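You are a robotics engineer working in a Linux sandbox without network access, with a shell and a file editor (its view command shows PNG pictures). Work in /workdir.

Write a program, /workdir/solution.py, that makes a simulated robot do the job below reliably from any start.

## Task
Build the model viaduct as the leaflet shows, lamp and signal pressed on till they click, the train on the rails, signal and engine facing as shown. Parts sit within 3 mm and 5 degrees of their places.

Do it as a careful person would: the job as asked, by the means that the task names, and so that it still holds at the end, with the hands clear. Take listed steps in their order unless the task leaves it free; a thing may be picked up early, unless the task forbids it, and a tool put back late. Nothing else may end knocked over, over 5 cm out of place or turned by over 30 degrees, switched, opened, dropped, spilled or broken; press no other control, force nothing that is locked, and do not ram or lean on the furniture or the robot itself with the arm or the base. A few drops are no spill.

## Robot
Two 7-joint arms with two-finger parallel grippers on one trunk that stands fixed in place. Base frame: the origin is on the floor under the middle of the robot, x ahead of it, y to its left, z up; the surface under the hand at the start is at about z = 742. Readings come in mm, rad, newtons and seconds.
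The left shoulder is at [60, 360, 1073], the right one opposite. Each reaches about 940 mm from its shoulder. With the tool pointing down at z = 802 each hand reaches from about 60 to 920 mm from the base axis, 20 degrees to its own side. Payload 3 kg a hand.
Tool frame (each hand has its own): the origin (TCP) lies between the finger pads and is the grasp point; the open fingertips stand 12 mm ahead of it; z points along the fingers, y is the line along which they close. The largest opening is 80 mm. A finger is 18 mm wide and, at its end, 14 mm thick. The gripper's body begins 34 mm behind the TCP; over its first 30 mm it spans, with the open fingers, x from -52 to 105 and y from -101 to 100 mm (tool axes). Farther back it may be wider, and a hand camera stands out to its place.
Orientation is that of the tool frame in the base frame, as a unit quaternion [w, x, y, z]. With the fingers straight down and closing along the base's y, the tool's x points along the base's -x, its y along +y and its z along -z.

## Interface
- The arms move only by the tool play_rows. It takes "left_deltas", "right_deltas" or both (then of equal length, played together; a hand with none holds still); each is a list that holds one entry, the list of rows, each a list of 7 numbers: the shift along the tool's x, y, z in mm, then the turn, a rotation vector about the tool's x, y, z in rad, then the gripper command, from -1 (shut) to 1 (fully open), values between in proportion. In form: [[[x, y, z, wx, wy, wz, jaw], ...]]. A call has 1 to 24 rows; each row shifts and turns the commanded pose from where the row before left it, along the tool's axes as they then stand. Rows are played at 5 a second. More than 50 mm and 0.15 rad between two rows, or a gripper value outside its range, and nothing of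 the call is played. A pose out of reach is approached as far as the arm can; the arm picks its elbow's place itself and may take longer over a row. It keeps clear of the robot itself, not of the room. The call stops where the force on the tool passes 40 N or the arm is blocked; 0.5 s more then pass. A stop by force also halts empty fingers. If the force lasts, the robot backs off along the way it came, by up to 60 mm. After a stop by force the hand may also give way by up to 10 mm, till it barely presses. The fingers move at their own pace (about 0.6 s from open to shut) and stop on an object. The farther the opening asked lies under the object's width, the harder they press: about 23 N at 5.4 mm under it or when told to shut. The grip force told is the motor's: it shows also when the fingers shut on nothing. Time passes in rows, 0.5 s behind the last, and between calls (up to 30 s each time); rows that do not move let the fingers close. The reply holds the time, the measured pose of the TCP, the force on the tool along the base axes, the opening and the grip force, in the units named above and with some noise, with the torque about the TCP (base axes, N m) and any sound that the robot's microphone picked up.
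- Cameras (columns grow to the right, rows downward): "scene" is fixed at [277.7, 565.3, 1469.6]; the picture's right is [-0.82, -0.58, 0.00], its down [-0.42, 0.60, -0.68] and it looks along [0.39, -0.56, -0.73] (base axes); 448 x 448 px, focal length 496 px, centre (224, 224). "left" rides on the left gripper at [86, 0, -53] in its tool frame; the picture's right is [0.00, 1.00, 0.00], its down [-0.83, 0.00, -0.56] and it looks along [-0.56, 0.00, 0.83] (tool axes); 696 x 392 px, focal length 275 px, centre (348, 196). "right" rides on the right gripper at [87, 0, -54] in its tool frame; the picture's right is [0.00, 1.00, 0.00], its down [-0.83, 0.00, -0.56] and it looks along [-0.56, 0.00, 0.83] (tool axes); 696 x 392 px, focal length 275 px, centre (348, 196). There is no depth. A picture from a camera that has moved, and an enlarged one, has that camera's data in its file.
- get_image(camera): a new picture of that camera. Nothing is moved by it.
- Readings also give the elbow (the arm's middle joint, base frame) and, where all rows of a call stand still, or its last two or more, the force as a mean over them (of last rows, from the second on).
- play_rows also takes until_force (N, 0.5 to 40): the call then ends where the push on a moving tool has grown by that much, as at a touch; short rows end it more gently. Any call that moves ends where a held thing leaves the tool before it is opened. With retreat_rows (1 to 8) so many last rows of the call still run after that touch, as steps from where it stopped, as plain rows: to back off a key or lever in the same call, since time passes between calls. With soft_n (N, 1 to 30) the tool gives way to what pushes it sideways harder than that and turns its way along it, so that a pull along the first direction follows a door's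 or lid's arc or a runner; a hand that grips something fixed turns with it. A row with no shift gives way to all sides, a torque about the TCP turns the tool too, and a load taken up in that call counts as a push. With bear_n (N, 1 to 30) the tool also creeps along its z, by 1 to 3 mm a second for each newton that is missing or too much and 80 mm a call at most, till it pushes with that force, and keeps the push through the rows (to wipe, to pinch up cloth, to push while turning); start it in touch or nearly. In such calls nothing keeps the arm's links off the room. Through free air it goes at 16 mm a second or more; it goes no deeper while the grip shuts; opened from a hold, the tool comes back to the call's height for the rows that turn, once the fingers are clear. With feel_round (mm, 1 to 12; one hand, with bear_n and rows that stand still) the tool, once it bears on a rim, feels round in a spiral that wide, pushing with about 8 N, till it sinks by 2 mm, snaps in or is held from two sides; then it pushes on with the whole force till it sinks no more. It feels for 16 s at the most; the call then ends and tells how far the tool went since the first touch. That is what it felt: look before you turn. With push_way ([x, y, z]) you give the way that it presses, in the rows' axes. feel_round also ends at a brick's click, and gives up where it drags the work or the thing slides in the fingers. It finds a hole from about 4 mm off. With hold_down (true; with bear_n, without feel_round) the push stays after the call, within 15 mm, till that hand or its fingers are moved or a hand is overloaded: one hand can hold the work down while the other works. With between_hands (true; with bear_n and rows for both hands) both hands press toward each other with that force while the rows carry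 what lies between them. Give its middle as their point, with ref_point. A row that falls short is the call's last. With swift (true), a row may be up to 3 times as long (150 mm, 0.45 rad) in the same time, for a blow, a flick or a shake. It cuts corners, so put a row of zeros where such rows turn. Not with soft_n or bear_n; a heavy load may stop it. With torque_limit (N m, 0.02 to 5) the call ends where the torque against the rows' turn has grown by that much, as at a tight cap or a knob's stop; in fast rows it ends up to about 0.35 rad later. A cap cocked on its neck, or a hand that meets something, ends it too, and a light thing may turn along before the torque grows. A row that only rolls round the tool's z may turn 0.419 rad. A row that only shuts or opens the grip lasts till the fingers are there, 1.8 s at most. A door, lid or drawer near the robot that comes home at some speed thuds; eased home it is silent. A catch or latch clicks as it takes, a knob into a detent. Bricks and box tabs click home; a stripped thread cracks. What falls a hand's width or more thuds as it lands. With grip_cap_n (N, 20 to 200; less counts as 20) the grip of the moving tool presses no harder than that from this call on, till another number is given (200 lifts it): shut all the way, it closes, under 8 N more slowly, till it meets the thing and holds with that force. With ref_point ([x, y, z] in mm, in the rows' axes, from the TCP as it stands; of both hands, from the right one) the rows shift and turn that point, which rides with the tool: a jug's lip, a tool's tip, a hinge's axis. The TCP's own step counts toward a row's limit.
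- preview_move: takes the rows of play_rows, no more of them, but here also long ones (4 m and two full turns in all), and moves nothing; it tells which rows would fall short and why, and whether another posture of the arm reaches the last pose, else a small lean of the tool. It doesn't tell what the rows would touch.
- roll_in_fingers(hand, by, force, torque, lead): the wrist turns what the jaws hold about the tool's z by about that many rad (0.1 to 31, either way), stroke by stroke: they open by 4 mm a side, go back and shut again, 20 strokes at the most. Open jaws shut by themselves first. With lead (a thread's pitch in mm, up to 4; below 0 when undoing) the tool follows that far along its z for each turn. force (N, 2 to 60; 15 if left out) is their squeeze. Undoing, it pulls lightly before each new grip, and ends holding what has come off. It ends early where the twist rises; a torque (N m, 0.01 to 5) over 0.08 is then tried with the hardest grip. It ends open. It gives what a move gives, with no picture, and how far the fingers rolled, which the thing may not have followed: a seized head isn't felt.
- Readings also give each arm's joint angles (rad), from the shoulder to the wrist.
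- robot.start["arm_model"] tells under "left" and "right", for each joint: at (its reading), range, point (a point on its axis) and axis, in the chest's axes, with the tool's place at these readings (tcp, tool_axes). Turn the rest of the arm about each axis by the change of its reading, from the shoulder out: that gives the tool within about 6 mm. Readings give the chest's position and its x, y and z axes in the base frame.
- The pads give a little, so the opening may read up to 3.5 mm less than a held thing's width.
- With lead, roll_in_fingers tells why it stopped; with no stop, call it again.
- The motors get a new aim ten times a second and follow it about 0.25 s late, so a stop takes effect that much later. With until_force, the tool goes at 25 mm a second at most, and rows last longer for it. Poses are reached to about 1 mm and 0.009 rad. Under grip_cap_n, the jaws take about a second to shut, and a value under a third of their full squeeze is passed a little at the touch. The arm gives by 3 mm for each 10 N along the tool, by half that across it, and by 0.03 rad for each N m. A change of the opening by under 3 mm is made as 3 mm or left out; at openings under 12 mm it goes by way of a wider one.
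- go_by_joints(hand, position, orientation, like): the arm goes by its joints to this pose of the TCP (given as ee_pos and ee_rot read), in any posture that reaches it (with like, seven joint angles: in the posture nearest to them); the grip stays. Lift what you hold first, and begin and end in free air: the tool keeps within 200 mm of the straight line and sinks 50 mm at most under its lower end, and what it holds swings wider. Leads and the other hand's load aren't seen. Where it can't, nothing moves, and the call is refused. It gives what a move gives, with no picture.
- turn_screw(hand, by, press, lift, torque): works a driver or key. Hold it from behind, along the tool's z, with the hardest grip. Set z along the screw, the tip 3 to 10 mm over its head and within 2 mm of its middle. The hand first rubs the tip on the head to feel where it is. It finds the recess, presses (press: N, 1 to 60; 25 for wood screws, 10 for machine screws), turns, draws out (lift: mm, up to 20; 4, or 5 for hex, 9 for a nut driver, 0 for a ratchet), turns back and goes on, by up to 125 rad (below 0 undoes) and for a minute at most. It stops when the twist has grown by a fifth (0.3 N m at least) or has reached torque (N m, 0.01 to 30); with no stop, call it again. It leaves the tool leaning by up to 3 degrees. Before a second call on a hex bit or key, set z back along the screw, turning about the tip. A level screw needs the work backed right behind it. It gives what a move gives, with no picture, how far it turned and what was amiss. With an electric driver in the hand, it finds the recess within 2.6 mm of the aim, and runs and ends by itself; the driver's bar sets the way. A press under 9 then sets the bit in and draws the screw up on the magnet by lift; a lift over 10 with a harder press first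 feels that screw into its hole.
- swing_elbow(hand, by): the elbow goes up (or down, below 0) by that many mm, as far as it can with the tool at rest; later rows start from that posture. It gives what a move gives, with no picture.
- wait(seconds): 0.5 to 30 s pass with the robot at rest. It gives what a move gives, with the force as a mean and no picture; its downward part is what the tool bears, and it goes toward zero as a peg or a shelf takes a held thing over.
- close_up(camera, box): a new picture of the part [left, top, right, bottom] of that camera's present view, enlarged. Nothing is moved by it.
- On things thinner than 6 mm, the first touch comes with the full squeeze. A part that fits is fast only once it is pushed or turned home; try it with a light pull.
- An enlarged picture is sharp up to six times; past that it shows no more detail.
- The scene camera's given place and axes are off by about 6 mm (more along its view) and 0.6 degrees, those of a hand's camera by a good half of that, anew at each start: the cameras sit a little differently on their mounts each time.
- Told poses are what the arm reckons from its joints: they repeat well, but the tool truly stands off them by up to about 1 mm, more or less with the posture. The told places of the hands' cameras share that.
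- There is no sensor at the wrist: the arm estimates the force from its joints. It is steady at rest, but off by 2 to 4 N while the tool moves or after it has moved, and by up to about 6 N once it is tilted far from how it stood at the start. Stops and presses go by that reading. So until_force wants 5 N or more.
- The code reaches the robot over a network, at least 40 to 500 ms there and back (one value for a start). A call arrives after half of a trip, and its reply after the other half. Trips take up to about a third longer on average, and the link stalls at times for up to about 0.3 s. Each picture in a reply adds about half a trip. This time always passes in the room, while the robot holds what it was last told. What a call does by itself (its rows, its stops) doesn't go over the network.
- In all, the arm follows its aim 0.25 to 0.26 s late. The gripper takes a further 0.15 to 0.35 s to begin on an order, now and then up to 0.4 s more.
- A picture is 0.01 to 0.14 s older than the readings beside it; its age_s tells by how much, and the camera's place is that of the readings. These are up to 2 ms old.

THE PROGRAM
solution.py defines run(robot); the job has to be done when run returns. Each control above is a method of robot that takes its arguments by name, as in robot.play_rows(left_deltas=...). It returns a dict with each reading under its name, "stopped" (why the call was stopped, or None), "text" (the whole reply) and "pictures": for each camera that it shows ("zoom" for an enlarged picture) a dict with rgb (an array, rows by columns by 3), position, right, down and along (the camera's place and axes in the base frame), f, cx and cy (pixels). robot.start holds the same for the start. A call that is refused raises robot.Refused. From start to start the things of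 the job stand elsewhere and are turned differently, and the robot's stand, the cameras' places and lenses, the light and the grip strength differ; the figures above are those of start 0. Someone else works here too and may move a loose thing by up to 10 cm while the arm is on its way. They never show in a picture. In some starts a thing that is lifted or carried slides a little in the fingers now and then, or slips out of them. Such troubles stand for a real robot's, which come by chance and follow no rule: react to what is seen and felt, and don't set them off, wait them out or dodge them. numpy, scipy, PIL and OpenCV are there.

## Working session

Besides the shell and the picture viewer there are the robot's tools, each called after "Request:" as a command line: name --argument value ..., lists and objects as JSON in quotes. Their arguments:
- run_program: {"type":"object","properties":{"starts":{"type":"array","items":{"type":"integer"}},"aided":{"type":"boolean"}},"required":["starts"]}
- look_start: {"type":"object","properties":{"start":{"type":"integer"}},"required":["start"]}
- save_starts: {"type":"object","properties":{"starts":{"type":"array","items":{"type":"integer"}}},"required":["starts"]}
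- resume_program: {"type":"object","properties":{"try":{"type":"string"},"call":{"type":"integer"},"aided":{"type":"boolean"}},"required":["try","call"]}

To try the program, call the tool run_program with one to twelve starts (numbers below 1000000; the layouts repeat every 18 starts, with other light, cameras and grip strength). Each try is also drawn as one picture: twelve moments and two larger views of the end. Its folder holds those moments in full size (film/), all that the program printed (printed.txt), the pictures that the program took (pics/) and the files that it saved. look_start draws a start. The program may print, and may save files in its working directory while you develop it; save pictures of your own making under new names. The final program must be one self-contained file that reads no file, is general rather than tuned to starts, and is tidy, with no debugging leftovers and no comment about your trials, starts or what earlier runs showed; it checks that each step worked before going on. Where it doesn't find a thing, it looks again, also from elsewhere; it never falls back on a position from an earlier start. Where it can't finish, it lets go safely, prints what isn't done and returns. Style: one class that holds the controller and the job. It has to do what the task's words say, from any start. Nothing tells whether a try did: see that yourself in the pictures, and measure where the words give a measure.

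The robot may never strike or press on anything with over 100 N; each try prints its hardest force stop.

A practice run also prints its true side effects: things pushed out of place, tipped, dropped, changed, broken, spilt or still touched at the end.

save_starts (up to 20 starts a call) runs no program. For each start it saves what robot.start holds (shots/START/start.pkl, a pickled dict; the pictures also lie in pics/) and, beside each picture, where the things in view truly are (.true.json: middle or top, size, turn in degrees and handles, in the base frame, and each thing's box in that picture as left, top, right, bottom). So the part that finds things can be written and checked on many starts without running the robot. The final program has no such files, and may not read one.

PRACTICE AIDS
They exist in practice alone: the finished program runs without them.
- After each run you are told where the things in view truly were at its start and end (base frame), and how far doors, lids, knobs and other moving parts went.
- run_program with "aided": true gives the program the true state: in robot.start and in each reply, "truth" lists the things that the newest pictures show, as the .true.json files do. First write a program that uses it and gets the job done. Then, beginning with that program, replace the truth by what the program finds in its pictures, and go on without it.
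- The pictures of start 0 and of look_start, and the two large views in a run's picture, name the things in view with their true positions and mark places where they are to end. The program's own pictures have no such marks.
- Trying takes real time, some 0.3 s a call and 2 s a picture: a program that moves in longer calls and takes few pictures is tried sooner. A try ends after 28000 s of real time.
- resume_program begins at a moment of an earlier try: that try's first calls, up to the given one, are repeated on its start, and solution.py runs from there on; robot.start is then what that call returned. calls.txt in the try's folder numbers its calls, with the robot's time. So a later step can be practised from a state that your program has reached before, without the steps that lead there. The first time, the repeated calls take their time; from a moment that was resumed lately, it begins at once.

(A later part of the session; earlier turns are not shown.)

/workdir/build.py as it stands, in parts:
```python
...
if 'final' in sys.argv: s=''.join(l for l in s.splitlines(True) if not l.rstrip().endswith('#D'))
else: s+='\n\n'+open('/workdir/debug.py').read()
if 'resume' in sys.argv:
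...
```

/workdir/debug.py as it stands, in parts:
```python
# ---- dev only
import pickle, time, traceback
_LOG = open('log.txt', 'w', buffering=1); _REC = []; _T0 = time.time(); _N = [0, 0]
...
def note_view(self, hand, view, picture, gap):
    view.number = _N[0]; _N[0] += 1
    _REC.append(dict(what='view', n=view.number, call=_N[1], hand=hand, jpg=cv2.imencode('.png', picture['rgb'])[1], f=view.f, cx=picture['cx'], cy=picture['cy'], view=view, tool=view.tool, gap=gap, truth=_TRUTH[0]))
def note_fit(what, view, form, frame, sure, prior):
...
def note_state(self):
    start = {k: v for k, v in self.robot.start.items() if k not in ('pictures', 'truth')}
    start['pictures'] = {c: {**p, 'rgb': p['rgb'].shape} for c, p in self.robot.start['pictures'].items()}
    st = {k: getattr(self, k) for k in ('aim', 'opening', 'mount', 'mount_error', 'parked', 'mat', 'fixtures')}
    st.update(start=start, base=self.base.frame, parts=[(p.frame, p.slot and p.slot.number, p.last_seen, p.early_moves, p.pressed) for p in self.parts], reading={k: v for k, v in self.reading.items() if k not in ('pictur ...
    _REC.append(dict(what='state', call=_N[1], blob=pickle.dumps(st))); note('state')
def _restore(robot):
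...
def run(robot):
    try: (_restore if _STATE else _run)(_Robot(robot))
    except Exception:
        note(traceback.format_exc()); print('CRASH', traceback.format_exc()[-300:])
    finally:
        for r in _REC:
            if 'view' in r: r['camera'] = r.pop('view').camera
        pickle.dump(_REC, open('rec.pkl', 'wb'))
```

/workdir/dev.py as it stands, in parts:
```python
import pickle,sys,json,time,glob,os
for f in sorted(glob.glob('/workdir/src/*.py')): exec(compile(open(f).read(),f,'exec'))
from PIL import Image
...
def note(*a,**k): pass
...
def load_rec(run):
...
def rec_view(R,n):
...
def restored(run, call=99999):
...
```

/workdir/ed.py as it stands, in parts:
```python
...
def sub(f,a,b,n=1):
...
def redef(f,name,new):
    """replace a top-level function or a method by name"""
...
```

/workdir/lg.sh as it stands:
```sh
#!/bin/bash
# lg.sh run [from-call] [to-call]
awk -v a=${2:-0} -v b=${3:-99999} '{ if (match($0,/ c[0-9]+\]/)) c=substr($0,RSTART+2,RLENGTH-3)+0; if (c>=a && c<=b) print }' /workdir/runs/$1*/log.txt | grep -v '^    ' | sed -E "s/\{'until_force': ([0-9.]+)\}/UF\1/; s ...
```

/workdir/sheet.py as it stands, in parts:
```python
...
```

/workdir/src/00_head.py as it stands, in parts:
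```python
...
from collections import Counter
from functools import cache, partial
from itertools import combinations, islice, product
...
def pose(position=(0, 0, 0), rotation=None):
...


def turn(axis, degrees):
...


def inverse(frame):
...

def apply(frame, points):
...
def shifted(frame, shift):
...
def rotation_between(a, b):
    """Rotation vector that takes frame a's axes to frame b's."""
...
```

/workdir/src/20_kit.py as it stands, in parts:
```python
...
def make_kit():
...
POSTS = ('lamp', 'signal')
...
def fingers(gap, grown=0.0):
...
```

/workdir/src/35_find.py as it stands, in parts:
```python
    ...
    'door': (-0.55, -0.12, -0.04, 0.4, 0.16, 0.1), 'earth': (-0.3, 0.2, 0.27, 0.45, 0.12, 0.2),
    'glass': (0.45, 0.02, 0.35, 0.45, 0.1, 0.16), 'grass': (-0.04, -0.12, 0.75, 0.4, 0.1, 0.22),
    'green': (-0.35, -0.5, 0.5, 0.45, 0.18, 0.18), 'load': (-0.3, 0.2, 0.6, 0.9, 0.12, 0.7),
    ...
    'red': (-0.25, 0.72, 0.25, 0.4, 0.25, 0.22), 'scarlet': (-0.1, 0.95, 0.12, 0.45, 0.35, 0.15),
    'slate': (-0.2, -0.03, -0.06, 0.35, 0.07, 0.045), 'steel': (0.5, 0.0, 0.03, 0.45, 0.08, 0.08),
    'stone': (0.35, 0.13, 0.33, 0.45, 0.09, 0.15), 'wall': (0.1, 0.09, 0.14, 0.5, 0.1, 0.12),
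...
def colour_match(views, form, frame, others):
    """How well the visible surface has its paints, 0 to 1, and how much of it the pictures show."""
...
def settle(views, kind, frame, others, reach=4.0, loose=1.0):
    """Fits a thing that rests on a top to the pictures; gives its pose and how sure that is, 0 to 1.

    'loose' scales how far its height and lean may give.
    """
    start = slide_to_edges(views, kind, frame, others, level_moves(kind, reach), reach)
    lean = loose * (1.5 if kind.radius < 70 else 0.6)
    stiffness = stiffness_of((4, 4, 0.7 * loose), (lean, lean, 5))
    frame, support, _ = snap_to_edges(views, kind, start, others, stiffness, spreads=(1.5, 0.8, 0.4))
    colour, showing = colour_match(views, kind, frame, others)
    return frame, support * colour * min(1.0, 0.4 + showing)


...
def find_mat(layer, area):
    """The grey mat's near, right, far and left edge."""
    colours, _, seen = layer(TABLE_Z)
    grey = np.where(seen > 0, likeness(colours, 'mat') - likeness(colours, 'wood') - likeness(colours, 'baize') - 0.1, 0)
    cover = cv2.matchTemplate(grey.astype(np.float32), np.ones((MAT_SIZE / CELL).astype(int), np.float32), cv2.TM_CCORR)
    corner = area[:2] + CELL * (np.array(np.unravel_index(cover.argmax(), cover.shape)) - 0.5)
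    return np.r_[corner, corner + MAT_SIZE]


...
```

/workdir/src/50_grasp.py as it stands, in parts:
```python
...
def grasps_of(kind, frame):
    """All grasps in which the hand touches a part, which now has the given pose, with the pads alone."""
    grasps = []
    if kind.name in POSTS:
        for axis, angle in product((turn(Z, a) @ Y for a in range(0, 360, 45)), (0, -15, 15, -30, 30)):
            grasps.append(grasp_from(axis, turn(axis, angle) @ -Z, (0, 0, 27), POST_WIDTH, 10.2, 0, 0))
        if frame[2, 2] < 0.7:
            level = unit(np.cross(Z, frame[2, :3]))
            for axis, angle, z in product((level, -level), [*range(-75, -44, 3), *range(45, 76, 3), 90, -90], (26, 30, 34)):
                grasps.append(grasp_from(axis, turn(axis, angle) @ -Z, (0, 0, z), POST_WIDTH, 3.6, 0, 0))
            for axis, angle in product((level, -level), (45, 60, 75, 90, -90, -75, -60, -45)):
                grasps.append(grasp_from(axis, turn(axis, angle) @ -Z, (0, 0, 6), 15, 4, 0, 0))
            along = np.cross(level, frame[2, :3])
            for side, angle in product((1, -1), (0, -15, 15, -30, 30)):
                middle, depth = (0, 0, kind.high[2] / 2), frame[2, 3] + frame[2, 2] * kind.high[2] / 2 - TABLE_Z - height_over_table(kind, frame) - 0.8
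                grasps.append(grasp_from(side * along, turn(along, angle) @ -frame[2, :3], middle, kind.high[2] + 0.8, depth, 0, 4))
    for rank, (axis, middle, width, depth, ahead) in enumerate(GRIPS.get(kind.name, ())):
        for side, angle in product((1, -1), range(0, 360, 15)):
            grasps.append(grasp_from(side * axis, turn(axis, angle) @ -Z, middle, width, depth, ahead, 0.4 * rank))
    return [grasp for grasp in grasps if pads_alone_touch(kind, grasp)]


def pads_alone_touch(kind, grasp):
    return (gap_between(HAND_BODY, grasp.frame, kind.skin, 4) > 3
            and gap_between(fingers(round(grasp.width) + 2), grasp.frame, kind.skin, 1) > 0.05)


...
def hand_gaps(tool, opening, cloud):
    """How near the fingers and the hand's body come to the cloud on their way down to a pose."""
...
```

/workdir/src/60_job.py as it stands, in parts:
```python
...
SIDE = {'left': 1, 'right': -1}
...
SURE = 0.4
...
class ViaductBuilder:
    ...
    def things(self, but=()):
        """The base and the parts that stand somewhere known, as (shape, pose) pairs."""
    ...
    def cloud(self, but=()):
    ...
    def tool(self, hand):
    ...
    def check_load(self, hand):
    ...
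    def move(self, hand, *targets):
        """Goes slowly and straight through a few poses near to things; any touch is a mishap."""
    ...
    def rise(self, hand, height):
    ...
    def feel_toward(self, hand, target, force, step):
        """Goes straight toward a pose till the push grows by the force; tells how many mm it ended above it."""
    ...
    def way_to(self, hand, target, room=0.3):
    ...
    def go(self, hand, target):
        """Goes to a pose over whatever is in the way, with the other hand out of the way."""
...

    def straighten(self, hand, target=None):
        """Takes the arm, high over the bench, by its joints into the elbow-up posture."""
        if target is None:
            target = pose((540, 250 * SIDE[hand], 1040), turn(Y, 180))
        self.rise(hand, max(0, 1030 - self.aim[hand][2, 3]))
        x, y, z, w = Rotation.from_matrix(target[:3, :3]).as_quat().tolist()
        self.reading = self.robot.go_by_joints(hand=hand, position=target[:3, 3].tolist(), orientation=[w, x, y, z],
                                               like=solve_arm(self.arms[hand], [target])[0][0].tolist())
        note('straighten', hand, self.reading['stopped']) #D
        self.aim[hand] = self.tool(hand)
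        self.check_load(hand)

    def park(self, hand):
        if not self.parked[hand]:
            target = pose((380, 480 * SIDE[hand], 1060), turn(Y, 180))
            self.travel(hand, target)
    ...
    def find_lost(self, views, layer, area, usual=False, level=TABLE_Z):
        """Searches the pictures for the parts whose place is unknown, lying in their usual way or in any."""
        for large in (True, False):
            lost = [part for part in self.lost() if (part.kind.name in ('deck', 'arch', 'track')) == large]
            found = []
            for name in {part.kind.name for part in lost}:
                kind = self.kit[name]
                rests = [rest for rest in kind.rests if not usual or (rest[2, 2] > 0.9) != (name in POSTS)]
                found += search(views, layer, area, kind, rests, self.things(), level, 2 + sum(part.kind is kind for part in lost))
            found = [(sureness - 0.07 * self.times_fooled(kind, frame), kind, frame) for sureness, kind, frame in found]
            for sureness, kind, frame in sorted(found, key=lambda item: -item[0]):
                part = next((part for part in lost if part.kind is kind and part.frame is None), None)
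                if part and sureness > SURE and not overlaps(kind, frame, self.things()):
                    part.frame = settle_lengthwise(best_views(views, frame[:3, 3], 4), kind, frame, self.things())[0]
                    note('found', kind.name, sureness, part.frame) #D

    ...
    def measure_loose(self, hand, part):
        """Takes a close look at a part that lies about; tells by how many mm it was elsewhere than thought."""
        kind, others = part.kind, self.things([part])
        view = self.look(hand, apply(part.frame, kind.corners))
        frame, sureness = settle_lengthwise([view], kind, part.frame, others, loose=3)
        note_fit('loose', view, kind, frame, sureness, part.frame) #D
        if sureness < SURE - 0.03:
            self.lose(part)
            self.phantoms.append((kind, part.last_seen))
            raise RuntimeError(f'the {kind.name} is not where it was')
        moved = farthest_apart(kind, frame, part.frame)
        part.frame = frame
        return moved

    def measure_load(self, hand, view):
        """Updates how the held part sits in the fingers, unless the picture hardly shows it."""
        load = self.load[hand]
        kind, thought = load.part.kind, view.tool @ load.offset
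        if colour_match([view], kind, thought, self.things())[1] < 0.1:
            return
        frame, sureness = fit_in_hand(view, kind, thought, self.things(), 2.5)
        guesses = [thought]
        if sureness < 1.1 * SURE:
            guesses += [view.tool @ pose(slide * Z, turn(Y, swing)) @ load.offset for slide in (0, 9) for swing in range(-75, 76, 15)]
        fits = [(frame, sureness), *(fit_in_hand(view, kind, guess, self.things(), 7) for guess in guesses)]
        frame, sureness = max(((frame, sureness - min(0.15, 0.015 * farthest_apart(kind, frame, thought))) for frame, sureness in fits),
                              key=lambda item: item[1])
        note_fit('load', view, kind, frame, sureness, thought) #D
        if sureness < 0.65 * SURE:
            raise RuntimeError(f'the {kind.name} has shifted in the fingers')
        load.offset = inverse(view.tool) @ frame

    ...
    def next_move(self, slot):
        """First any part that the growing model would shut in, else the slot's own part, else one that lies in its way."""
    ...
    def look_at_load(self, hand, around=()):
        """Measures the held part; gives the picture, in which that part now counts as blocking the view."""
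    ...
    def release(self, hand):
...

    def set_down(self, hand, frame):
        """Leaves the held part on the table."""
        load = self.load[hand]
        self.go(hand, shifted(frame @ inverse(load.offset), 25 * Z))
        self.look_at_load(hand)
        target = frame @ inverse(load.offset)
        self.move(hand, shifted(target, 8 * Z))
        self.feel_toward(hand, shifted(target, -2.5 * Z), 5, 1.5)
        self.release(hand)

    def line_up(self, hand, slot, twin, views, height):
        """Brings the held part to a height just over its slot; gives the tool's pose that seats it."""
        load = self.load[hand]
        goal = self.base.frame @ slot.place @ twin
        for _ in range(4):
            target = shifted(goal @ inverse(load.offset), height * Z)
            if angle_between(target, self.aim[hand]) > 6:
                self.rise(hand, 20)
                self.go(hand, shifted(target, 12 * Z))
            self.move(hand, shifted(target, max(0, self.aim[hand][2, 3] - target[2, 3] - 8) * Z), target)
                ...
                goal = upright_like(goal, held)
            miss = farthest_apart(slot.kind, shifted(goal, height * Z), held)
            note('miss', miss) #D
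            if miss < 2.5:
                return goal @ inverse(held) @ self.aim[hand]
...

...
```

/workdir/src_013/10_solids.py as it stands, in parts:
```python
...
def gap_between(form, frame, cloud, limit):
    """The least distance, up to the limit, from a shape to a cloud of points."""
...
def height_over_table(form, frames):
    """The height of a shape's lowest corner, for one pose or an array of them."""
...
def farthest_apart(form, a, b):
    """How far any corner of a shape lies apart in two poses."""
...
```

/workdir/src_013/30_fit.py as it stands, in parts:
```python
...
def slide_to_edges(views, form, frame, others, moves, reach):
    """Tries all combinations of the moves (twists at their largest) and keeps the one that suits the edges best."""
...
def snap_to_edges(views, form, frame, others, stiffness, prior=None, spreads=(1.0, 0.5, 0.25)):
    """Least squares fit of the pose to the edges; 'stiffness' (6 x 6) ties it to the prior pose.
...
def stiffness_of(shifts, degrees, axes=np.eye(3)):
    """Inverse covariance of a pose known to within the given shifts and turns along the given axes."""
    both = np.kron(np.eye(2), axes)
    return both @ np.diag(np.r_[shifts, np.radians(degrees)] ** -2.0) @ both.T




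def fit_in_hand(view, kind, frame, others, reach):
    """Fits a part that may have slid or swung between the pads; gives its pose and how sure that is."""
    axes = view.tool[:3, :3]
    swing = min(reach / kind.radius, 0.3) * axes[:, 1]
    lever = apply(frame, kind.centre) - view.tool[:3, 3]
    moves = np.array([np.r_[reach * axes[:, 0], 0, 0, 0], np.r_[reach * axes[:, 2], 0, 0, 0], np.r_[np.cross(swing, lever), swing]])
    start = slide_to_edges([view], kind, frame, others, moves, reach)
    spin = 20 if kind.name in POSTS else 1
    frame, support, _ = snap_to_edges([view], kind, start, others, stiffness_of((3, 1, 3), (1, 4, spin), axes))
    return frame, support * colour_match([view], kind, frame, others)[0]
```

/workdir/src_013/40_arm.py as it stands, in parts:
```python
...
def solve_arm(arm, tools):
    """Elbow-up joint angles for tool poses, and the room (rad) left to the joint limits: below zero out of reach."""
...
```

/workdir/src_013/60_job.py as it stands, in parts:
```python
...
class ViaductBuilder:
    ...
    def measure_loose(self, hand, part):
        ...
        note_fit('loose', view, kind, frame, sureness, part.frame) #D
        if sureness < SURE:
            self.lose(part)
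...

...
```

```bash
cd /workdir && cp -r src src_015 && cat > /tmp/e1.py <<'EOF'
import sys; sys.path.insert(0,'/workdir')
from ed import *
sub('debug.py',"view=view, tool=view.tool,","camera=view.camera, raw=np.allclose(self.mount_error[hand], np.eye(4)), tool=view.tool,")
sub('debug.py',"    view.number = _N[0]; _N[0] += 1\n","    view.number = _N[0]; _N[0] += 1; _SELF[0] = self\n")
sub('debug.py',"            if 'view' in r: r['camera'] = r.pop('view').camera\n","            if r.get('raw'): r['camera'] = r['camera'] @ _SELF[0].mount_error[r['hand']]\n        note('rss', resource.getrusage(resource.RUSAGE_SELF).ru_maxrss // 1024, 'cpu', time.process_time())\n")
sub('debug.py',"import pickle, time, traceback","import pickle, time, traceback, resource\n_SELF = [None]")
sub('debug.py',"note('state')","note('state', resource.getrusage(resource.RUSAGE_SELF).ru_maxrss // 1024)")
sub(T,"""    return np.r_""","""    return np.r_""") if 0 else 0
sub(T,"    return frame, support * colour_match([view], kind, frame, others)[0]","    return frame, sureness_of(support, colour_match([view], kind, frame, others)[0])")
sub(T,"""@ both.T




def fit_in_hand""",'''@ both.T


def sureness_of(support, colour, showing=1.0):
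    """How sure a fit is, 0 to 1, from the share of its edges that were found, its colours, and how much of it shows."""
    return support ** 2 * colour ** 0.5 * min(1.0, 0.4 + showing)


def fit_in_hand''')
sub(F,"""    colour, showing = colour_match(views, kind, frame, others)
    return frame, support * colour * min(1.0, 0.4 + showing)""","""    return frame, sureness_of(support, *colour_match(views, kind, frame, others))""")
sub(F,"'slate': (-0.2, -0.03, -0.06, 0.35, 0.07, 0.045)","'slate': (-0.25, -0.03, -0.06, 0.4, 0.08, 0.06)")
sub(F,"'glass': (0.45, 0.02, 0.35, 0.45, 0.1, 0.16)","'glass': (0.42, 0.06, 0.42, 0.45, 0.11, 0.2)")
EOF
python /tmp/e1.py && cat > t_load.py <<'EOF'
from dev import *
K=make_kit()
for run in sys.argv[1:]:
    R=load_rec(run); out=[]
    for r in R:
        if r['what']=='load':
            v=rec_view(R,r['n']); k=K[r['name']]
            T,s=fit_in_hand(v,k,r['prior'],[],2.5); c,sh=colour_match([v],k,T,[])
            alt=[fit_in_hand(v,k,v.tool@pose(sl*Z,turn(Y,sw))@inverse(v.tool)@r['prior'],[],7) for sl in (0,) for sw in (-60,-30,30,60)]
            alt=[a[1] for a in alt if farthest_apart(k,a[0],T)>6]
            out.append(f"{r['name'][:4]}{r['n']}:{s:.2f}/{max(alt,default=0):.2f}" + (f"[sh{sh:.2f} c{c:.2f} d{farthest_apart(k,T,r['prior']):.0f}]" if s<.55 or max(alt,default=0)>s-.1 else ''))
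    print(run,' '.join(out),flush=True)
EOF
export OMP_NUM_THREADS=1 OPENBLAS_NUM_THREADS=1; (python t_load.py 015_start2 015_start3 & python t_load.py 015_start4 015_start5; wait)
```

```text
015_start2 engi21:0.59/0.31 abut23:0.59/0.31 abut24:0.67/0.29 abut27:0.59/0.20 abut28:0.64/0.24 pier31:0.74/0.34 pier32:0.76/0.35 pier35:0.98/0.45 pier36:0.96/0.40 hut39:0.47/0.53[sh0.98 c0.65 d1] hut40:0.68/0.49 arch43:0.70/0.38 arch44:0.72/0.30 arch47:0.64/0.19 arch48:0.58/0.49[sh1.00 c0.77 d0] arch49:0.54/0.49[sh1.00 c0.77 d0] arch52:0.59/0.24 arch53:0.71/0.24 deck56:0.85/0.09 deck57:0.91/0.12 trac60:0.68/0.24 trac61:0.68/0.29 para64:0.85/0.37 para65:0.78/0.41 para66:0.78/0.42 para67:0.68/0.40 para70:0.53/0.30[sh0.76 c0.91 d2] para71:0.72/0.39 lamp74:0.89/0.31 lamp76:0.69/0.31 lamp78:0.79/0.30 lamp79:0.79/0.45 sign82:0.57/0.21 sign87:0.96/0.50
015_start4 deck22:0.93/0.08 lamp24:0.81/0.33 abut26:0.62/0.35 abut27:0.65/0.38 abut30:0.76/0.21 abut31:0.75/0.25 pier34:0.77/0.29 pier35:0.78/0.28 pier38:0.65/0.31 pier39:0.67/0.34 hut42:0.73/0.76[sh0.98 c0.86 d1] hut43:0.93/0.77 arch46:0.76/0.29 arch47:0.67/0.18 arch50:0.62/0.27 arch51:0.62/0.27 arch54:0.65/0.25 arch55:0.66/0.26 deck58:0.43/0.08[sh0.68 c0.94 d2] deck59:0.95/0.08 trac62:0.79/0.23 trac63:0.73/0.20 trac64:0.74/0.24 para67:0.48/0.16[sh0.84 c0.88 d4] para68:0.70/0.32 para69:0.54/0.33[sh0.78 c0.92 d2] para70:0.61/0.33 para71:0.69/0.39 para76:0.70/0.15 para77:0.61/0.31 para78:0.71/0.29 para81:0.77/0.43 para82:0.73/0.36 para83:0.73/0.31 lamp90:0.87/0.42 lamp92:0.67/0.34 lamp93:0.73/0.53 sign96:0.86/0.29 sign98:0.86/0.58
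015_start5 deck22:0.86/0.07
015_start3 abut22:0.60/0.28 abut23:0.65/0.26 abut26:0.69/0.26 abut27:0.64/0.26 pier30:0.72/0.40 pier31:0.62/0.37 pier34:0.68/0.39 pier35:0.68/0.35 hut38:0.78/0.60 hut39:0.60/0.35 hut44:0.85/0.61 hut46:0.85/0.63 hut48:0.85/0.60 hut50:0.86/0.61 hut52:0.87/0.64 hut54:0.85/0.59 hut56:0.81/0.58 hut58:0.85/0.61 hut60:0.81/0.63 hut62:0.79/0.59 hut64:0.82/0.59 hut66:0.84/0.59 hut68:0.84/0.63 hut70:0.84/0.65 hut72:0.85/0.59 hut74:0.81/0.39 hut76:0.81/0.56 hut78:0.85/0.60 hut80:0.85/0.57 hut82:0.82/0.61 hut84:0.80/0.58 hut86:0.85/0.61 hut88:0.83/0.72 hut90:0.82/0.65 hut92:0.81/0.60 hut94:0.85/0.62 hut96:0.85/0.57 hut98:0.85/0.60 hut100:0.84/0.60 hut102:0.84/0.44 hut104:0.84/0.70 hut106:0.85/0.57 hut108:0.83/0.55 hut110:0.80/0.62 hut112:0.84/0.61 hut114:0.14/0.45[sh0.99 c0.39 d4] hut116:0.84/0.50 hut118:0.83/0.57 hut120:0.84/0.54 hut122:0.86/0.59 hut124:0.71/0.56 hut126:0.85/0.58 hut128:0.82/0.28 hut130:0.84/0.53 hut132:0.86/0.64 hut134:0.79/0.58 hut136:0.83/0.49 hut138:0.82/0.56 hut144:0.86/0.60 hut146:0.83/0.57 hut152:0.86/0.60 hut154:0.85/0.59 hut156:0.82/0.58 hut158:0.84/0.59 hut160:0.83/0.57 hut162:0.82/0.55 hut164:0.79/0.64 hut166:0.84/0.63 hut168:0.83/0.60 hut170:0.82/0.62 hut172:0.14/0.46[sh0.99 c0.39 d3] hut174:0.82/0.65 hut176:0.84/0.60 hut178:0.76/0.61 hut180:0.83/0.59 hut182:0.85/0.57 hut184:0.84/0.61 hut186:0.81/0.52 hut188:0.84/0.45 hut190:0.84/0.58 hut192:0.86/0.63 hut194:0.76/0.61 hut196:0.86/0.61 hut198:0.85/0.55 hut200:0.86/0.63 hut202:0.81/0.61 hut204:0.85/0.62
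```

```bash
cd /workdir && grep -n 'state' runs/015_start4/log.txt | tail -8; W=170 ./lg.sh 015_start4 375 | head -60; grep -n 'state' runs/015_start2/log.txt | tail -8; tail -5 runs/015_start5/log.txt | cut -c1-250; cat runs/015_start5/printed.txt | head -5
```

```text
563:[1311s c453] state
569:[1493s c456] state
577:[1517s c463] state
587:[1546s c471] state
613:[1648s c499] state
639:[1754s c527] state
665:[1848s c555] state
693:[1963s c585] state
[c375] play r 7 t=906 [582.7 5.7 918.1] err [ 0.1 -0.9 -0.1] 0.55 F [-0.8, -1.0, 1.3] gap 3.80 
[c376] load v92 lamp 0.50 <583.0,6.6,888.5 yaw92.8 tilt1.6> d [ 0.9 -0.1 0.7] [-1. 0.8 0.4]
[c376] site v92 asm 0.73 <640.7,73.4,742.5 yaw92.7 tilt0.3> d [ 0.2 -0.1 0.2] [-0. -0.3 -0.1]
[c377] play r 6 t=910 [623.2 -30.9 911.3] err [ 0.6 -0.4 -0.5] 0.47 F [0.7, -1.1, 0.4] gap 3.80 
[c378] play r 5 UF10 t=912 [622.8 -30.5 900. ] err [-0.1 -0. 0.4] 0.10 F [-0.6, 0.6, 0.4] gap 3.80 
[c379] load v93 lamp 0.57 <623.6,-29.8,870.5 yaw92.9 tilt0.2> d [-0.3 -0.4 0.1] [ 0.4 -0.3 0.2]
[c379] site v93 asm 0.70 <640.5,73.3,742.5 yaw92.7 tilt0.2> d [ 0.1 -0.3 0.3] [ 0. -0.3 0. ]
[c379] miss 0.87
[c380] play r 1 UF10 t=917 [622.8 -30.2 898.4] err [-0.5 0.5 0.9] 0.21 F [-1.0, 0.5, 0.0] gap 3.80 
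[c381] play r 15 UF6 t=920 [623.7 -30.6 887.1] err [0.4 0.1 0. ] 0.22 F [-1.4, 0.3, 2.7] gap 3.80 STOP14
[c381] press 7 1.08
[c382] play r 9 UF25 t=923 [623.3 -30. 885.5] err [0. 0.7 6.5] 0.45 F [-2.7, -2.5, 15.9] gap 3.80 heard: snap
[c383] play r 4 t=925 [623.4 -30.3 885.6] err [0.1 0.4 0.6] 0.35 F [-0.6, 0.6, 4.0] gap 3.80 
[c383] pressed True -0.42
[c384] play r 1 t=927 [622.9 -30.6 884.3] err [-0.4 -0.1 -0.9] 0.35 F [-0.5, -0.4, 1.1] gap 16.80 
[c385] play r 7 t=930 [622.8 -31.2 929.8] err [-0.3 -0.7 -0.1] 0.35 F [0.2, -1.0, -0.9] gap 16.80 
[c386] site v94 asm 0.70 <640.3,72.9,742.4 yaw92.7 tilt0.1> d [ 0. -0.5 0.2] [ 0. -0.2 0. ]
[c386] built v94 lamp 0.75 <624.5,-30.3,855.7 yaw92.8 tilt0.2> d [ 1. 0.5 -0.8] [-0.1 0.1 0.1]
[c386] state
[c386] PLAN signal right cost 27.08 w 4.60 lean 30 66 from <688.7,-137.3,751.2 yaw18.3 tilt95.8> to <432.8,0.0,740.0 yaw0.0 tilt0.0>
[c387] play r 17 t=942 [ 700.6 -175. 807.8] err [-0.6 0.1 -0.4] 0.22 F [-0.5, 1.6, -0.4] gap 16.80 
[c388] loose v95 signal 0.65 <690.0,-138.5,751.4 yaw18.8 tilt96.2> d [ 1.5 -1.1 0.1] [0.3 0.3 0.4]
[c389] play r 4 UF10 t=945 [ 702.5 -176.2 793.3] err [-0.4 -0. 0.1] 0.30 F [-0.4, 1.3, 1.1] gap 16.80 
[c390] play r 10 UF7 t=948 [ 703.3 -176.8 758.4] err [ 0.5 -0.6 0.2] 0.30 F [-1.7, 0.0, 1.0] gap 16.80 
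[c391] play r 1 t=950 [ 703.2 -176.7 758.5] err [ 0.4 -0.5 0.3] 0.30 F [-1.8, 0.0, 1.0] gap 2.80 
[c392] play r 5 t=952 [ 703. -176.8 783.8] err [ 0. -0.4 0.5] 0.30 F [-1.8, 0.0, 1.1] gap 2.80 
[c393] play r 24 t=958 [432.7 12.4 816.1] err [-0.1 1. -0.3] 0.18 F [-0.1, -0.5, -0.1] gap 2.80 
[c394] play r 1 t=959 [432.6 11.2 804.5] err [-0.2 -0.2 0. ] 0.18 F [-0.6, 0.0, 1.0] gap 2.80 
[c395] load v96 signal 0.49 <431.0,-1.3,762.7 yaw0.4 tilt1.8> d [ 0.1 -1.3 -1.9] [0.8 1.5 0.6]
[c396] play r 4 UF10 t=962 [432.6 12.4 789.2] err [ 0.1 -0.4 -0.1] 0.12 F [-0.5, -2.4, 0.3] gap 2.80 
[c397] play r 10 UF5 t=965 [432.9 12.6 780.9] err [ 0.4 -0.2 0. ] 0.17 F [0.2, -1.3, 0.6] gap 2.80 STOP10
[c398] play r 1 t=966 [433. 12.6 780.9] err [ 0.5 -0.2 0. ] 0.17 F [0.3, -1.3, 0.6] gap 16.70 
[c399] play r 7 t=969 [431.7 12.9 825.6] err [ 0.2 0.1 -0.3] 0.15 F [0.0, -0.5, -0.2] gap 16.70 
[c399] state
[c399] PLAN signal left cost 2.27 w 4.60 lean 15 15 from <433.0,-0.2,739.6 yaw0.0 tilt0.2> to slot
[c400] play r 20 t=974 [ 379.6 -479.8 1060.5] err [-0.4 0.2 0.5] 0.28 F [0.8, -0.1, 0.1] gap 16.70 
[c401] play l 24 t=980 [418.7 114.7 923.1] err [-1. -0.5 -0.1] 0.11 F [-1.5, 1.0, 0.4] gap 17.50 
[c402] play l 12 t=984 [431.6 0.3 819.9] err [-0.5 0.6 -0.4] 0.17 F [-2.3, 2.3, -0.2] gap 17.50 
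[c403] loose v97 signal 0.48 <433.0,-1.3,740.1 yaw-0.7 tilt0.5> d [-0.3 -1. 0.4] [-0. -0.6 -0.7]
[c404] play l 4 UF10 t=986 [431.1 -1. 805.7] err [-0.6 0.3 -0.1] 0.23 F [-2.8, 2.5, -0.1] gap 17.50 
[c405] play l 10 UF7 t=989 [430.9 -1. 771.1] err [-0.8 0.3 0.3] 0.12 F [-2.9, 1.5, -0.8] gap 17.50 
[c406] play l 1 t=991 [430.8 -0.9 770.8] err [-0.9 0.4 0. ] 0.12 F [-2.9, 1.6, -0.8] gap 4.00 
[c407] play l 5 t=993 [430.7 -1.4 796.4] err [-0.7 -0.3 0.6] 0.12 F [-3.5, 1.3, -2.0] gap 4.00 
[c408] play l 15 t=997 [559.7 170. 918.4] err [ 0.6 -1.1 0.6] 0.20 F [-2.0, 1.7, 0.2] gap 4.00 
[c409] load v98 signal 0.22 <559.3,173.1,888.6 yaw92.5 tilt0.9> d [-0.2 1.6 1.5] [-0.8 0.1 -0. ]
[c409] MISHAP the signal has shifted in the fingers
[c410] play l 7 t=1002 [559.5 170.5 963.1] err [ 0.2 -0.1 0.1] 0.30 F [-2.6, 0.9, -1.6] gap 4.00 
[c411] play l 14 t=1007 [430. 1.3 815.1] err [-0.8 1.3 -0.6] 0.23 F [-1.3, 2.3, 0.7] gap 4.00 
[c412] play l 22 UF6 t=1012 [431.4 1.1 770.9] err [ 0.7 1. -0. ] 0.53 F [-2.9, 1.5, 0.1] gap 4.00 STOP19
[c413] play l 1 t=1014 [431.4 1. 770.9] err [ 0.7 0.9 -0. ] 0.53 F [-2.9, 1.4, -0.4] gap 17.00 
[c414] play l 7 t=1016 [430.2 0.9 815.8] err [-0.8 0.4 -0.1] 0.53 F [-4.5, 0.8, -1.8] gap 17.00 
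[c414] state
[c415] play l 24 t=1023 [390.4 1.3 939.4] err [ 0.5 0.1 -0.1] 0.15 F [-3.0, 0.5, -1.6] gap 17.00 
[c416] play l 13 t=1026 [ 368.8 1.4 1005.1] err [ 0.5 -0.1 0. ] 0.47 F [-1.0, 1.6, -0.7] gap 17.00 
[c418] play l 14 t=1031 [ 429.7 -13.8 1011.2] err [ 0.5 -0.3 -0.5] 0.30 F [-4.4, 2.4, -0.4] gap 17.00 
[c420] play l 24 t=1039 [ 431.9 -7.6 1012.2] err [-0.3 -1.3 0.4] 0.32 F [-4.3, 1.7, -0.1] gap 17.00 
[c421] play l 23 t=1044 [ 434.9 0.6 1012.2] err [ 0.1 -0.2 0.1] 0.58 F [-3.0, 1.6, 1.1] gap 17.00 
[c422] site v99 asm 0.90 <640.1,73.8,742.1 yaw92.7 tilt0.2> d [-0. -0. 0.] [ 0. -0. 0.]
[c422] review engine False 0.54 <589.1,-294.8,742.2 yaw-3.9 tilt0.6> 1.00
[c423] play l 24 t=1068 [ 466.1 65.2 1033.1] err [ 0.2 0.1 -0.2] 0.49 F [-3.7, 0.9, 0.5] gap 17.00 
474:[1080s c374] state
480:[1085s c377] state
518:[1214s c416] state
556:[1520s c454] state
596:[1663s c494] state
636:[1818s c534] state
670:[1931s c566] state
677:[1959s c574] state
[831s c195] MISHAP the fingers missed the signal
[832s c196]  play l 1  t=666 [731.4 -39.1 757.9] err [-0.  -0.5  0.5] 0.33 F [-0.5, 0.2, 0.6] gap 60.30  
[833s c197]  play l 7  t=668 [731.4 -38.6 803.3] err [-0.   0.2  0.7] 0.33 F [-1.0, 0.5, -0.2] gap 60.30  
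[834s c198]  play l 7  t=670 [730.9 -38.7 848.3] err [-0.5  0.   0.4] 0.33 F [-0.3, -1.2, 0.1] gap 60.30  
[837s c199]  play l 18  t=674 [ 380.1  481.9 1058.1] err [ 0.1  1.9 -1.9] 0.28 F [0.4, -1.4, 0.3] gap 60.30  
Gave up: the fingers missed the signal. Not built in: abutment, abutment, pier, pier, hut, arch, arch, arch, deck, track, parapet, parapet, lamp, signal, wagon, engine.
```

```bash
cd /workdir && grep -n 'MISHAP' runs/015_start4/log.txt | cut -c1-260; W=190 ./lg.sh 015_start4 340 372
```

```text
352:[837s c275] MISHAP the parapet will not line up
433:[1000s c337] MISHAP it found no way there; nothing moved
521:[1186s c409] MISHAP the signal has shifted in the fingers
567:[1491s c455] MISHAP the signal is not where it was
578:[1519s c463] MISHAP there is no way to take the signal to its place
612:[1648s c499] MISHAP the signal is nowhere to be seen
638:[1754s c527] MISHAP the signal is nowhere to be seen
664:[1848s c555] MISHAP the signal is nowhere to be seen
692:[1963s c585] MISHAP the signal is nowhere to be seen
720:[2092s c615] MISHAP the signal is nowhere to be seen
[c340] play r 21 t=800 [413.9 -97.1 801.7] err [ 0.5 -0.1 -0.3] 0.19 F [0.1, -1.0, -1.6] gap 3.50 
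[c341] play r 17 UF6 t=805 [413.6 -97. 758.6] err [ 0.2 -0. 1.1] 0.43 F [-2.9, -0.8, 0.3] gap 3.50 
[c342] play r 1 t=806 [413.5 -97. 758.7] err [ 0.1 -0. 1.2] 0.43 F [-2.8, -0.8, 0.1] gap 17.50 
[c343] play r 7 t=809 [412.7 -98.2 803.6] err [-0.2 -0.4 0.6] 0.43 F [-0.9, -0.1, -0.8] gap 17.50 
[c343] state
[c344] play r 22 t=814 [ 342.8 -89.1 1005.4] err [-0.4 0.5 -0. ] 0.46 F [-1.7, -2.2, -0.1] gap 17.50 
[c346] play r 14 t=819 [ 404.4 -104.3 1012.8] err [0.5 0. 0.8] 0.26 F [-0.4, -1.1, 0.6] gap 17.50 
[c348] play r 14 t=823 [ 409.8 -90.5 1012.4] err [ 0.6 -0.2 0. ] 0.48 F [1.1, -0.3, 0.3] gap 17.50 
[c349] site v87 asm 0.80 <639.3,74.3,742.2 yaw92.8 tilt0.5> d [-0. -0. 0.] [0.1 0. 0. ]
[c349] review engine False 0.50 <589.6,-295.3,742.2 yaw-4.6 tilt0.8> 0.87
[c349] found lamp 0.47 <383.7,-77.0,749.6 yaw145.2 tilt94.0>
[c349] state
[c349] PLAN lamp left cost 19.92 w 4.60 lean 31 63 from <383.7,-77.0,749.6 yaw145.2 tilt94.0> to <429.0,0.0,740.0 yaw60.0 tilt0.0>
[c350] play l 1 t=832 [ 379.3 479.9 1059.6] err [-0.3 -0.1 -0.3] 0.53 F [-1.4, 0.6, 0.1] gap 16.90 
[c351] play r 24 t=838 [ 386.9 -352.6 1044.6] err [-2.7 -0.2 0.2] 0.68 F [-1.9, 1.1, 1.7] gap 17.50 
[c352] play r 12 t=842 [ 379.2 -480.2 1061. ] err [-0.8 -0.2 1. ] 0.36 F [-0.7, -1.0, 0.7] gap 17.50 
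[c353] play l 24 t=848 [401.2 139.3 949.1] err [ 1.7 -1. 2.1] 0.60 F [-1.6, 1.0, 1.4] gap 16.90 
[c354] play l 21 t=853 [415.7 -99.1 809.9] err [ 2.1 -1.3 1.6] 0.54 F [-1.3, 1.8, 0.4] gap 16.90 
[c355] loose v89 lamp 0.85 <384.6,-77.3,748.9 yaw146.4 tilt93.6> d [ 0.8 -0.5 -0.5] [-0.3 -0.2 -0.5]
[c356] play l 5 UF10 t=856 [415.8 -99.2 793.7] err [ 1.5 -1. 0.9] 0.57 F [-0.8, 0.5, -0.1] gap 16.90 
[c357] play l 9 UF7 t=859 [415.3 -99.6 758.7] err [ 1. -1.3 0.9] 0.69 F [-2.7, 1.2, 1.3] gap 16.90 
[c358] play l 1 t=860 [415.3 -99.6 758.9] err [ 1. -1.3 1.1] 0.69 F [-2.7, 1.2, 1.4] gap 5.00 
[c359] play l 5 t=862 [415.6 -99.3 784.8] err [ 0.9 -0.5 1.5] 0.69 F [-2.2, 1.6, -1.3] gap 5.00 
[c360] play l 20 t=867 [423.1 -10.5 802. ] err [ 0.3 0.2 -0.2] 0.37 F [-1.6, 4.7, -0.6] gap 5.00 
[c361] load v90 lamp 0.74 <429.3,-0.2,764.4 yaw60.2 tilt0.5> d [0.2 0.4 0.4] [-0.1 -0.2 0.2]
[c362] play l 5 UF10 t=870 [422.2 -10.6 784.6] err [-0.5 0.5 -0.2] 0.55 F [-0.4, 4.6, -0.7] gap 5.00 
[c363] play l 10 UF5 t=874 [422.3 -12.1 775.5] err [-0.4 -1. 0. ] 0.41 F [-0.4, 5.3, -1.4] gap 3.50 STOP10
[c364] play l 1 t=875 [422.4 -12.2 775.7] err [-0.3 -1.1 0.2] 0.55 F [-0.5, 5.3, -1.3] gap 17.50 
[c365] play l 7 t=878 [422.1 -11.8 820.1] err [-0.6 -0.1 -0.5] 0.49 F [-0.2, 4.3, -2.3] gap 17.50 
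[c365] state
[c365] PLAN lamp right cost 1.56 w 4.60 lean 15 15 from <428.7,-1.1,738.6 yaw60.3 tilt0.3> to slot
[c366] play l 23 t=885 [ 376.1 481.3 1057.1] err [-3.9 1.3 -2.9] 0.49 F [0.0, 0.8, -0.3] gap 17.50 
[c367] play l 1 t=886 [ 376.4 481.1 1057.1] err [-0.6 0.6 -0.9] 0.41 F [0.0, 0.9, -0.3] gap 17.50 
[c368] straighten left None
[c369] play r 18 t=894 [428.4 -1.7 818.2] err [ 0.8 -0.7 -1.1] 0.24 F [0.1, -1.4, 0.7] gap 17.50 
[c370] loose v91 lamp 0.60 <429.5,-1.0,739.0 yaw61.0 tilt1.0> d [1.3 0.2 0.4] [-0. 1.1 0.8]
[c371] play r 4 UF10 t=897 [429.5 -1.4 804.2] err [ 0.4 -0.3 -0.6] 0.35 F [0.0, -0.5, 0.8] gap 17.50 
[c372] play r 10 UF7 t=900 [429.3 -1.4 769.6] err [ 0.2 -0.3 -0.2] 0.45 F [-1.7, 0.0, 0.1] gap 17.50 
```

```bash
cd /workdir && W=190 ./lg.sh 015_start4 328 339; W=190 ./lg.sh 015_start4 262 277 | grep -v ' play '
```

```text
[c328] site v84 asm 0.85 <640.1,73.8,741.9 yaw93.0 tilt0.6> d [-0.1 -0. 0.1] [-0.1 0.1 0.1]
[c328] built v84 parapet 0.97 <662.5,74.0,851.0 yaw-87.0 tilt0.7> d [-0.1 -1.8 -0.8] [ 1. -0.2 -0. ]
[c328] state
[c328] PLAN lamp right cost 18.77 w 4.60 lean 31 60 from <381.5,-95.9,747.7 yaw77.8 tilt91.5> to <429.0,0.0,740.0 yaw0.0 tilt0.0>
[c329] play r 14 t=768 [ 377.8 -131. 805.5] err [-0.9 1.6 -2.6] 0.36 F [-0.6, 0.3, 1.2] gap 17.20 
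[c330] loose v85 lamp 0.82 <382.7,-96.6,748.4 yaw67.1 tilt93.6> d [ 0.9 -0.7 -0.2] [ 2. -1.1 -0.6]
[c331] play r 4 UF10 t=770 [ 378.5 -132.3 791.9] err [-0.2 1.3 -0.5] 0.50 F [-1.0, 0.7, 1.1] gap 17.20 
[c332] play r 10 UF7 t=774 [ 379.6 -132.8 756.6] err [ 0.3 0.8 -0.8] 0.58 F [-1.8, 0.9, 0.9] gap 17.20 
[c333] play r 1 t=775 [ 379.2 -132.6 757.4] err [-0.1 1. 0. ] 0.59 F [-2.4, 1.6, 3.6] gap 3.60 
[c334] play r 5 t=777 [ 379.2 -132.7 781.9] err [-0.1 0.5 -0.5] 0.61 F [0.8, -0.1, 0.1] gap 3.50 
[c335] play r 24 t=783 [ 379.5 -133.8 1006.9] err [ 0.3 -0.8 -0. ] 0.50 F [0.1, -0.4, 0.9] gap 3.50 
[c336] play r 3 t=785 [ 379.2 -133.5 1029.3] err [-0. -0.5 -0.7] 0.50 F [-1.2, -0.7, 0.1] gap 3.50 
[c337] MISHAP it found no way there; nothing moved
[c338] play r 1 t=789 [ 379. -133.4 1029.1] err [-0.2 -0.2 -0.9] 0.50 F [-1.2, -0.7, 0.3] gap 3.50 
[c339] straighten right None
[c266] load v67 parapet 0.57 <563.7,70.7,879.1 yaw92.7 tilt1.6> d [ 0.7 0.7 -1.9] [1.2 0.2 0. ]
[c266] site v67 asm 0.84 <641.1,74.3,741.6 yaw92.8 tilt0.8> d [ 0.4 -0.2 -0.2] [ 0. -0.2 0.1]
[c269] load v68 parapet 0.74 <617.6,72.3,865.3 yaw92.7 tilt0.8> d [ 0.2 -0.7 2.3] [-0.2 0.1 -0. ]
[c269] site v68 asm 0.80 <640.1,73.7,742.1 yaw92.8 tilt0.5> d [-0.1 -0.5 0. ] [-0.1 0.1 0. ]
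[c269] miss 2.83
[c271] load v69 parapet 0.70 <616.8,72.4,868.2 yaw92.8 tilt1.3> d [-0.4 -1. 5. ] [ 0.9 -0. 0.1]
[c271] site v69 asm 0.84 <641.1,74.1,741.7 yaw92.8 tilt0.9> d [ 0.2 -0.3 -0.1] [-0. -0.3 0. ]
[c271] miss 7.62
[c273] load v70 parapet 0.66 <617.8,74.2,859.9 yaw92.8 tilt1.4> d [ 0.3 0.8 -2.6] [ 1. 0.1 -0.1]
[c273] site v70 asm 0.84 <640.9,74.2,741.8 yaw92.8 tilt0.8> d [ 0.2 -0.2 -0.1] [-0.1 -0.2 0. ]
[c273] miss 4.62
[c275] load v71 parapet 0.72 <618.2,73.5,861.1 yaw92.2 tilt1.6> d [ 0.1 0.1 -1.6] [-1.4 -0. -0.1]
[c275] site v71 asm 0.86 <641.4,74.1,741.6 yaw92.8 tilt0.9> d [ 0.4 -0.3 -0.1] [-0.1 -0.4 -0. ]
[c275] miss 3.14
[c275] MISHAP the parapet will not line up
```

```bash
cd /workdir && grep -c 'slipped' runs/01[2-5]*/log.txt; cat > /tmp/e2.py <<'EOF'
import sys; sys.path.insert(0,'/workdir')
from ed import *
redef(T,'fit_in_hand','''
def fit_in_hand(view, kind, frame, others, reach):
    """Fits a part that may have slid or swung between the pads by 'reach' mm; gives its pose and how sure that is."""
    axes = view.tool[:3, :3]
    if reach:
        swing = min(reach / kind.radius, 0.3) * axes[:, 1]
        lever = apply(frame, kind.centre) - view.tool[:3, 3]
        moves = np.array([np.r_[reach * axes[:, 0], 0, 0, 0], np.r_[reach * axes[:, 2], 0, 0, 0], np.r_[np.cross(swing, lever), swing]])
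        frame = slide_to_edges([view], kind, frame, others, moves, reach)
    stiffness = stiffness_of((3, 1, 3) if reach else (1.5, 1, 0.4), (1, 4, 20 if kind.name in POSTS else 1), axes)
    frame, support, _ = snap_to_edges([view], kind, frame, others, stiffness)
    return frame, sureness_of(support, colour_match([view], kind, frame, others)[0])
''')
redef(J,'measure_load','''
    def measure_load(self, hand, view):
        """Updates how the held part sits in the fingers, unless the picture hardly shows it."""
        load = self.load[hand]
        kind, thought = load.part.kind, view.tool @ load.offset
        if colour_match([view], kind, thought, self.things())[1] < 0.1:
            return
        fits = [fit_in_hand(view, kind, thought, self.things(), reach) for reach in (0, 2.5, 7)]
        if max(sureness for _, sureness in fits) < SURE:
            guesses = (view.tool @ pose(slide * Z, turn(Y, swing)) @ load.offset for slide in (0, 9) for swing in range(-75, 76, 15))
            fits += [fit_in_hand(view, kind, guess, self.things(), 7) for guess in guesses]
        frame, sureness = max(fits, key=lambda fit: fit[1] - min(0.2, 0.03 * farthest_apart(kind, fit[0], thought)))
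        note_fit('load', view, kind, frame, sureness, thought) #D
        if sureness < SURE - 0.08:
            raise RuntimeError(f'the {kind.name} has shifted in the fingers')
        load.offset = inverse(view.tool) @ frame
''')
sub(J,"sureness > SURE and not overlaps","sureness > SURE - 0.02 and not overlaps")
sub(J,"if sureness < SURE - 0.03:","if sureness < SURE:")
sub(J,"""            miss = farthest_apart(slot.kind, shifted(goal, height * Z), held)
            note('miss', miss) #D
            if miss < 2.5:""","""            miss = apply(shifted(goal, height * Z), slot.kind.corners) - apply(held, slot.kind.corners)
            note('miss', np.abs(miss).max(0)) #D
            if np.linalg.norm(miss * (1, 1, 0.5), axis=1).max() < 2.5:""")
sub(G,"middle, kind.high[2] + 0.8, depth, 0, 4))","middle, kind.high[2] - 1.5, depth, 0, 4))")
sub(G,"gap_between(fingers(round(grasp.width) + 2), grasp.frame, kind.skin, 1) > 0.05","gap_between(fingers(round(grasp.width) + 3), grasp.frame, kind.skin, 1) > 0.05")
redef(J,'set_down','''
    def set_down(self, hand, frame):
        """Leaves the held part on the table."""
        load = self.load[hand]
        self.go(hand, shifted(frame @ inverse(load.offset), 25 * Z))
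        self.look_at_load(hand)
        target = frame @ inverse(load.offset)
        self.move(hand, shifted(target, 9 * Z))
        self.feel_toward(hand, shifted(target, -7 * Z), 5, 1.5)
        wide = min(80, load.opening + 24)
        if hand_gaps(target, wide, self.cloud())[0] > 4 and height_over_table(fingers(wide), target) > 2:
            load.opening = wide
        self.release(hand)
        load.part.frame = shifted(load.part.frame, (frame[2, 3] - load.part.frame[2, 3]) * Z)
''')
redef(J,'straighten','''
    def straighten(self, hand, target=None):
        """Takes the arm, high over the bench, by its joints into the elbow-up posture."""
        targets = [pose((x, y * SIDE[hand], 1040), turn(Y, 180)) for x, y in ((540, 250), (480, 80), (600, 380), (440, 300))]
        self.rise(hand, max(0, 1030 - self.aim[hand][2, 3]))
        for goal in targets if target is None else [target, *targets]:
            x, y, z, w = Rotation.from_matrix(goal[:3, :3]).as_quat().tolist()
            like = solve_arm(self.arms[hand], [goal])[0][0].tolist()
            with suppress(self.robot.Refused):
                self.reading = self.robot.go_by_joints(hand=hand, position=goal[:3, 3].tolist(), orientation=[w, x, y, z], like=like)
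                note('straighten', hand, self.reading['stopped']) #D
                self.aim[hand] = self.tool(hand)
                return self.check_load(hand)
        raise RuntimeError('the arm cannot be straightened')
''')
sub(H,"from functools","from contextlib import suppress\nfrom functools")
EOF
python /tmp/e2.py; export OMP_NUM_THREADS=1 OPENBLAS_NUM_THREADS=1; cat > /tmp/t.py <<'EOF'
import sys; sys.path.insert(0,'/workdir')
from dev import *
K=make_kit(); R=load_rec('015_start4')
for n0,ns in ((67,range(67,72)),(76,(76,77,78)),(62,(62,63,64)),(58,(58,59))):
  off=None
  for n in ns:
    r=[r for r in R if r['what']=='load' and r['n']==n][0]; v=rec_view(R,n); k=K[r['name']]
    if off is None: off=inverse(v.tool)@r['prior']
    th=v.tool@off; out=[]
    for reach in (0,2.5,7):
        T,s=fit_in_hand(v,k,th,[],reach); out.append(f"{s:.2f} {(apply(T,k.centre)-apply(th,k.centre))@v.tool[:3,:3]} {np.degrees(rotation_between(th,T))@v.tool[:3,:3]}")
    print(n,k.name,' | '.join(out))
B=restored('015_start4',328); p=B.next_move(B.slots[12]); h=p.hand
B.aim[h]=shifted(p.part.frame@p.grasp.frame,25*Z); p.part.frame=None; B.opening[h]=0; B.reading[h+'_finger_gap']=4
B.load[h]=SimpleNamespace(part=p.part,offset=inverse(p.grasp.frame)); tg=shifted(p.end@p.grasp.frame,25*Z)
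print(h,B.way_to(h,tg) is None,solve_arm(B.arms[h],[B.aim[h],tg])[:2],B.arms[h].limits.T)
EOF
python /tmp/t.py
```

```text
runs/012_start0/log.txt:0
runs/012_start2/log.txt:0
runs/012_start3/log.txt:2
runs/013_start0/log.txt:0
runs/013_start2/log.txt:0
runs/013_start3/log.txt:1
runs/013_start4/log.txt:0
runs/015_start0/log.txt:0
runs/015_start2/log.txt:0
runs/015_start3/log.txt:2
runs/015_start4/log.txt:0
runs/015_start5/log.txt:0
runs/015_start6/log.txt:1
67 parapet 0.47 [-0.07 -0.79  0.02] [-0.17 -1.11 -0.05] | 0.48 [-0.64 -0.68  1.94] [-0.17 -1.17 -0.  ] | 0.47 [-0.85 -0.57  3.19] [-0.16 -0.81 -0.06]
68 parapet 0.31 [ 0.37  0.23 -0.03] [ 0.11  0.84 -0.37] | 0.62 [ 1.42 -0.11 -3.78] [-0.02  1.38 -0.35] | 0.69 [ 3.41 -0.41 -7.04] [-0.09 -0.85 -0.1 ]
69 parapet 0.49 [ 0.01 -0.28 -0.03] [-0.   -0.99 -0.45] | 0.54 [ 0.23 -0.28 -1.01] [ 0.   -1.13 -0.41] | 0.39 [-0.05 -0.53  4.17] [-0.08  2.94 -0.19]
70 parapet 0.20 [ 0.02  0.19 -0.02] [ 0.03 -0.84  0.31] | 0.50 [ 3.55 -0.17 -4.34] [-0.01  2.57 -0.16] | 0.64 [ 3.71 -0.06 -7.17] [-0.01  1.06 -0.3 ]
71 parapet 0.70 [ 0.07 -0.83 -0.02] [-0.13 -0.88  0.04] | 0.48 [ 3.42 -0.22 -3.63] [-0.03  1.54 -0.22] | 0.64 [ 1.76 -0.02 -8.26] [ 0.05 -2.5  -0.42]
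76 parapet 0.72 [ 0.27 -0.68 -0.05] [-0.25  0.42 -0.09] | 0.70 [ 0.3  -0.73 -0.64] [-0.25 -0.02 -0.06] | 0.65 [ 0.17 -0.61  0.83] [-0.26  0.82 -0.14]
77 parapet 0.48 [ 0.53 -0.37 -0.02] [-0.18  0.59 -0.35] | 0.61 [ 1.53 -0.12 -4.72] [-0.02 -0.12 -0.42] | 0.75 [ 1.93 -0.4  -7.76] [-0.08 -1.23 -0.17]
78 parapet 0.57 [ 0.54 -0.39 -0.03] [-0.17  0.63 -0.32] | 0.54 [ 3.31 -0.21 -3.55] [-0.08  3.14 -0.25] | 0.68 [ 3.43 -0.09 -6.85] [-0.05  0.77 -0.39]
62 track 0.78 [ 0.1  -0.5  -0.08] [0.52 0.07 0.62] | 0.79 [ 0.11 -0.49 -0.19] [0.53 0.   0.62] | 0.79 [ 0.1  -0.49 -0.25] [ 0.53 -0.06  0.62]
63 track 0.73 [ 0.13 -0.46 -0.11] [0.48 0.14 0.57] | 0.74 [-1.91 -0.48 -0.19] [0.49 0.09 0.57] | 0.71 [-4.65 -0.5  -0.29] [0.41 0.01 0.56]
64 track 0.73 [ 0.14 -0.43 -0.16] [0.36 0.13 0.53] | 0.74 [ 0.14 -0.43 -0.37] [ 0.37 -0.03  0.53] | 0.77 [ 0.9  -0.42 -0.32] [0.35 0.01 0.53]
58 deck 0.95 [ 0.01 -0.76  0.17] [-0.16  0.05 -0.05] | 0.43 [ 0.14 -0.37 -1.31] [-1.43 -0.05 -0.08] | 0.95 [ 0.01 -0.76  0.2 ] [-0.16  0.07 -0.05]
59 deck 0.95 [ 0.01 -0.76  0.2 ] [-0.23  0.05 -0.05] | 0.96 [ 0.02 -0.76  0.22] [-0.23  0.06 -0.05] | 0.95 [ 0.02 -0.76  0.23] [-0.23  0.07 -0.05]
right False (array([[ 0.6 ,  0.28, -0.  ,  2.63,  1.85,  0.44, -2.69],
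       [ 1.03,  0.45, -0.04,  2.4 , -1.97,  0.89, -0.3 ]]), array([0.41, 0.63])) [[-2.86 -1.73 -2.86  0.1  -2.86 -0.58 -3.65]
 [ 2.86  1.73  2.86  3.04  2.86  3.12  2.08]]
```

```bash
cd /workdir && python zoomfit.py 015_start4 68:r 68:p 68 77:r 77:p 77
```

```text
(no output)
```

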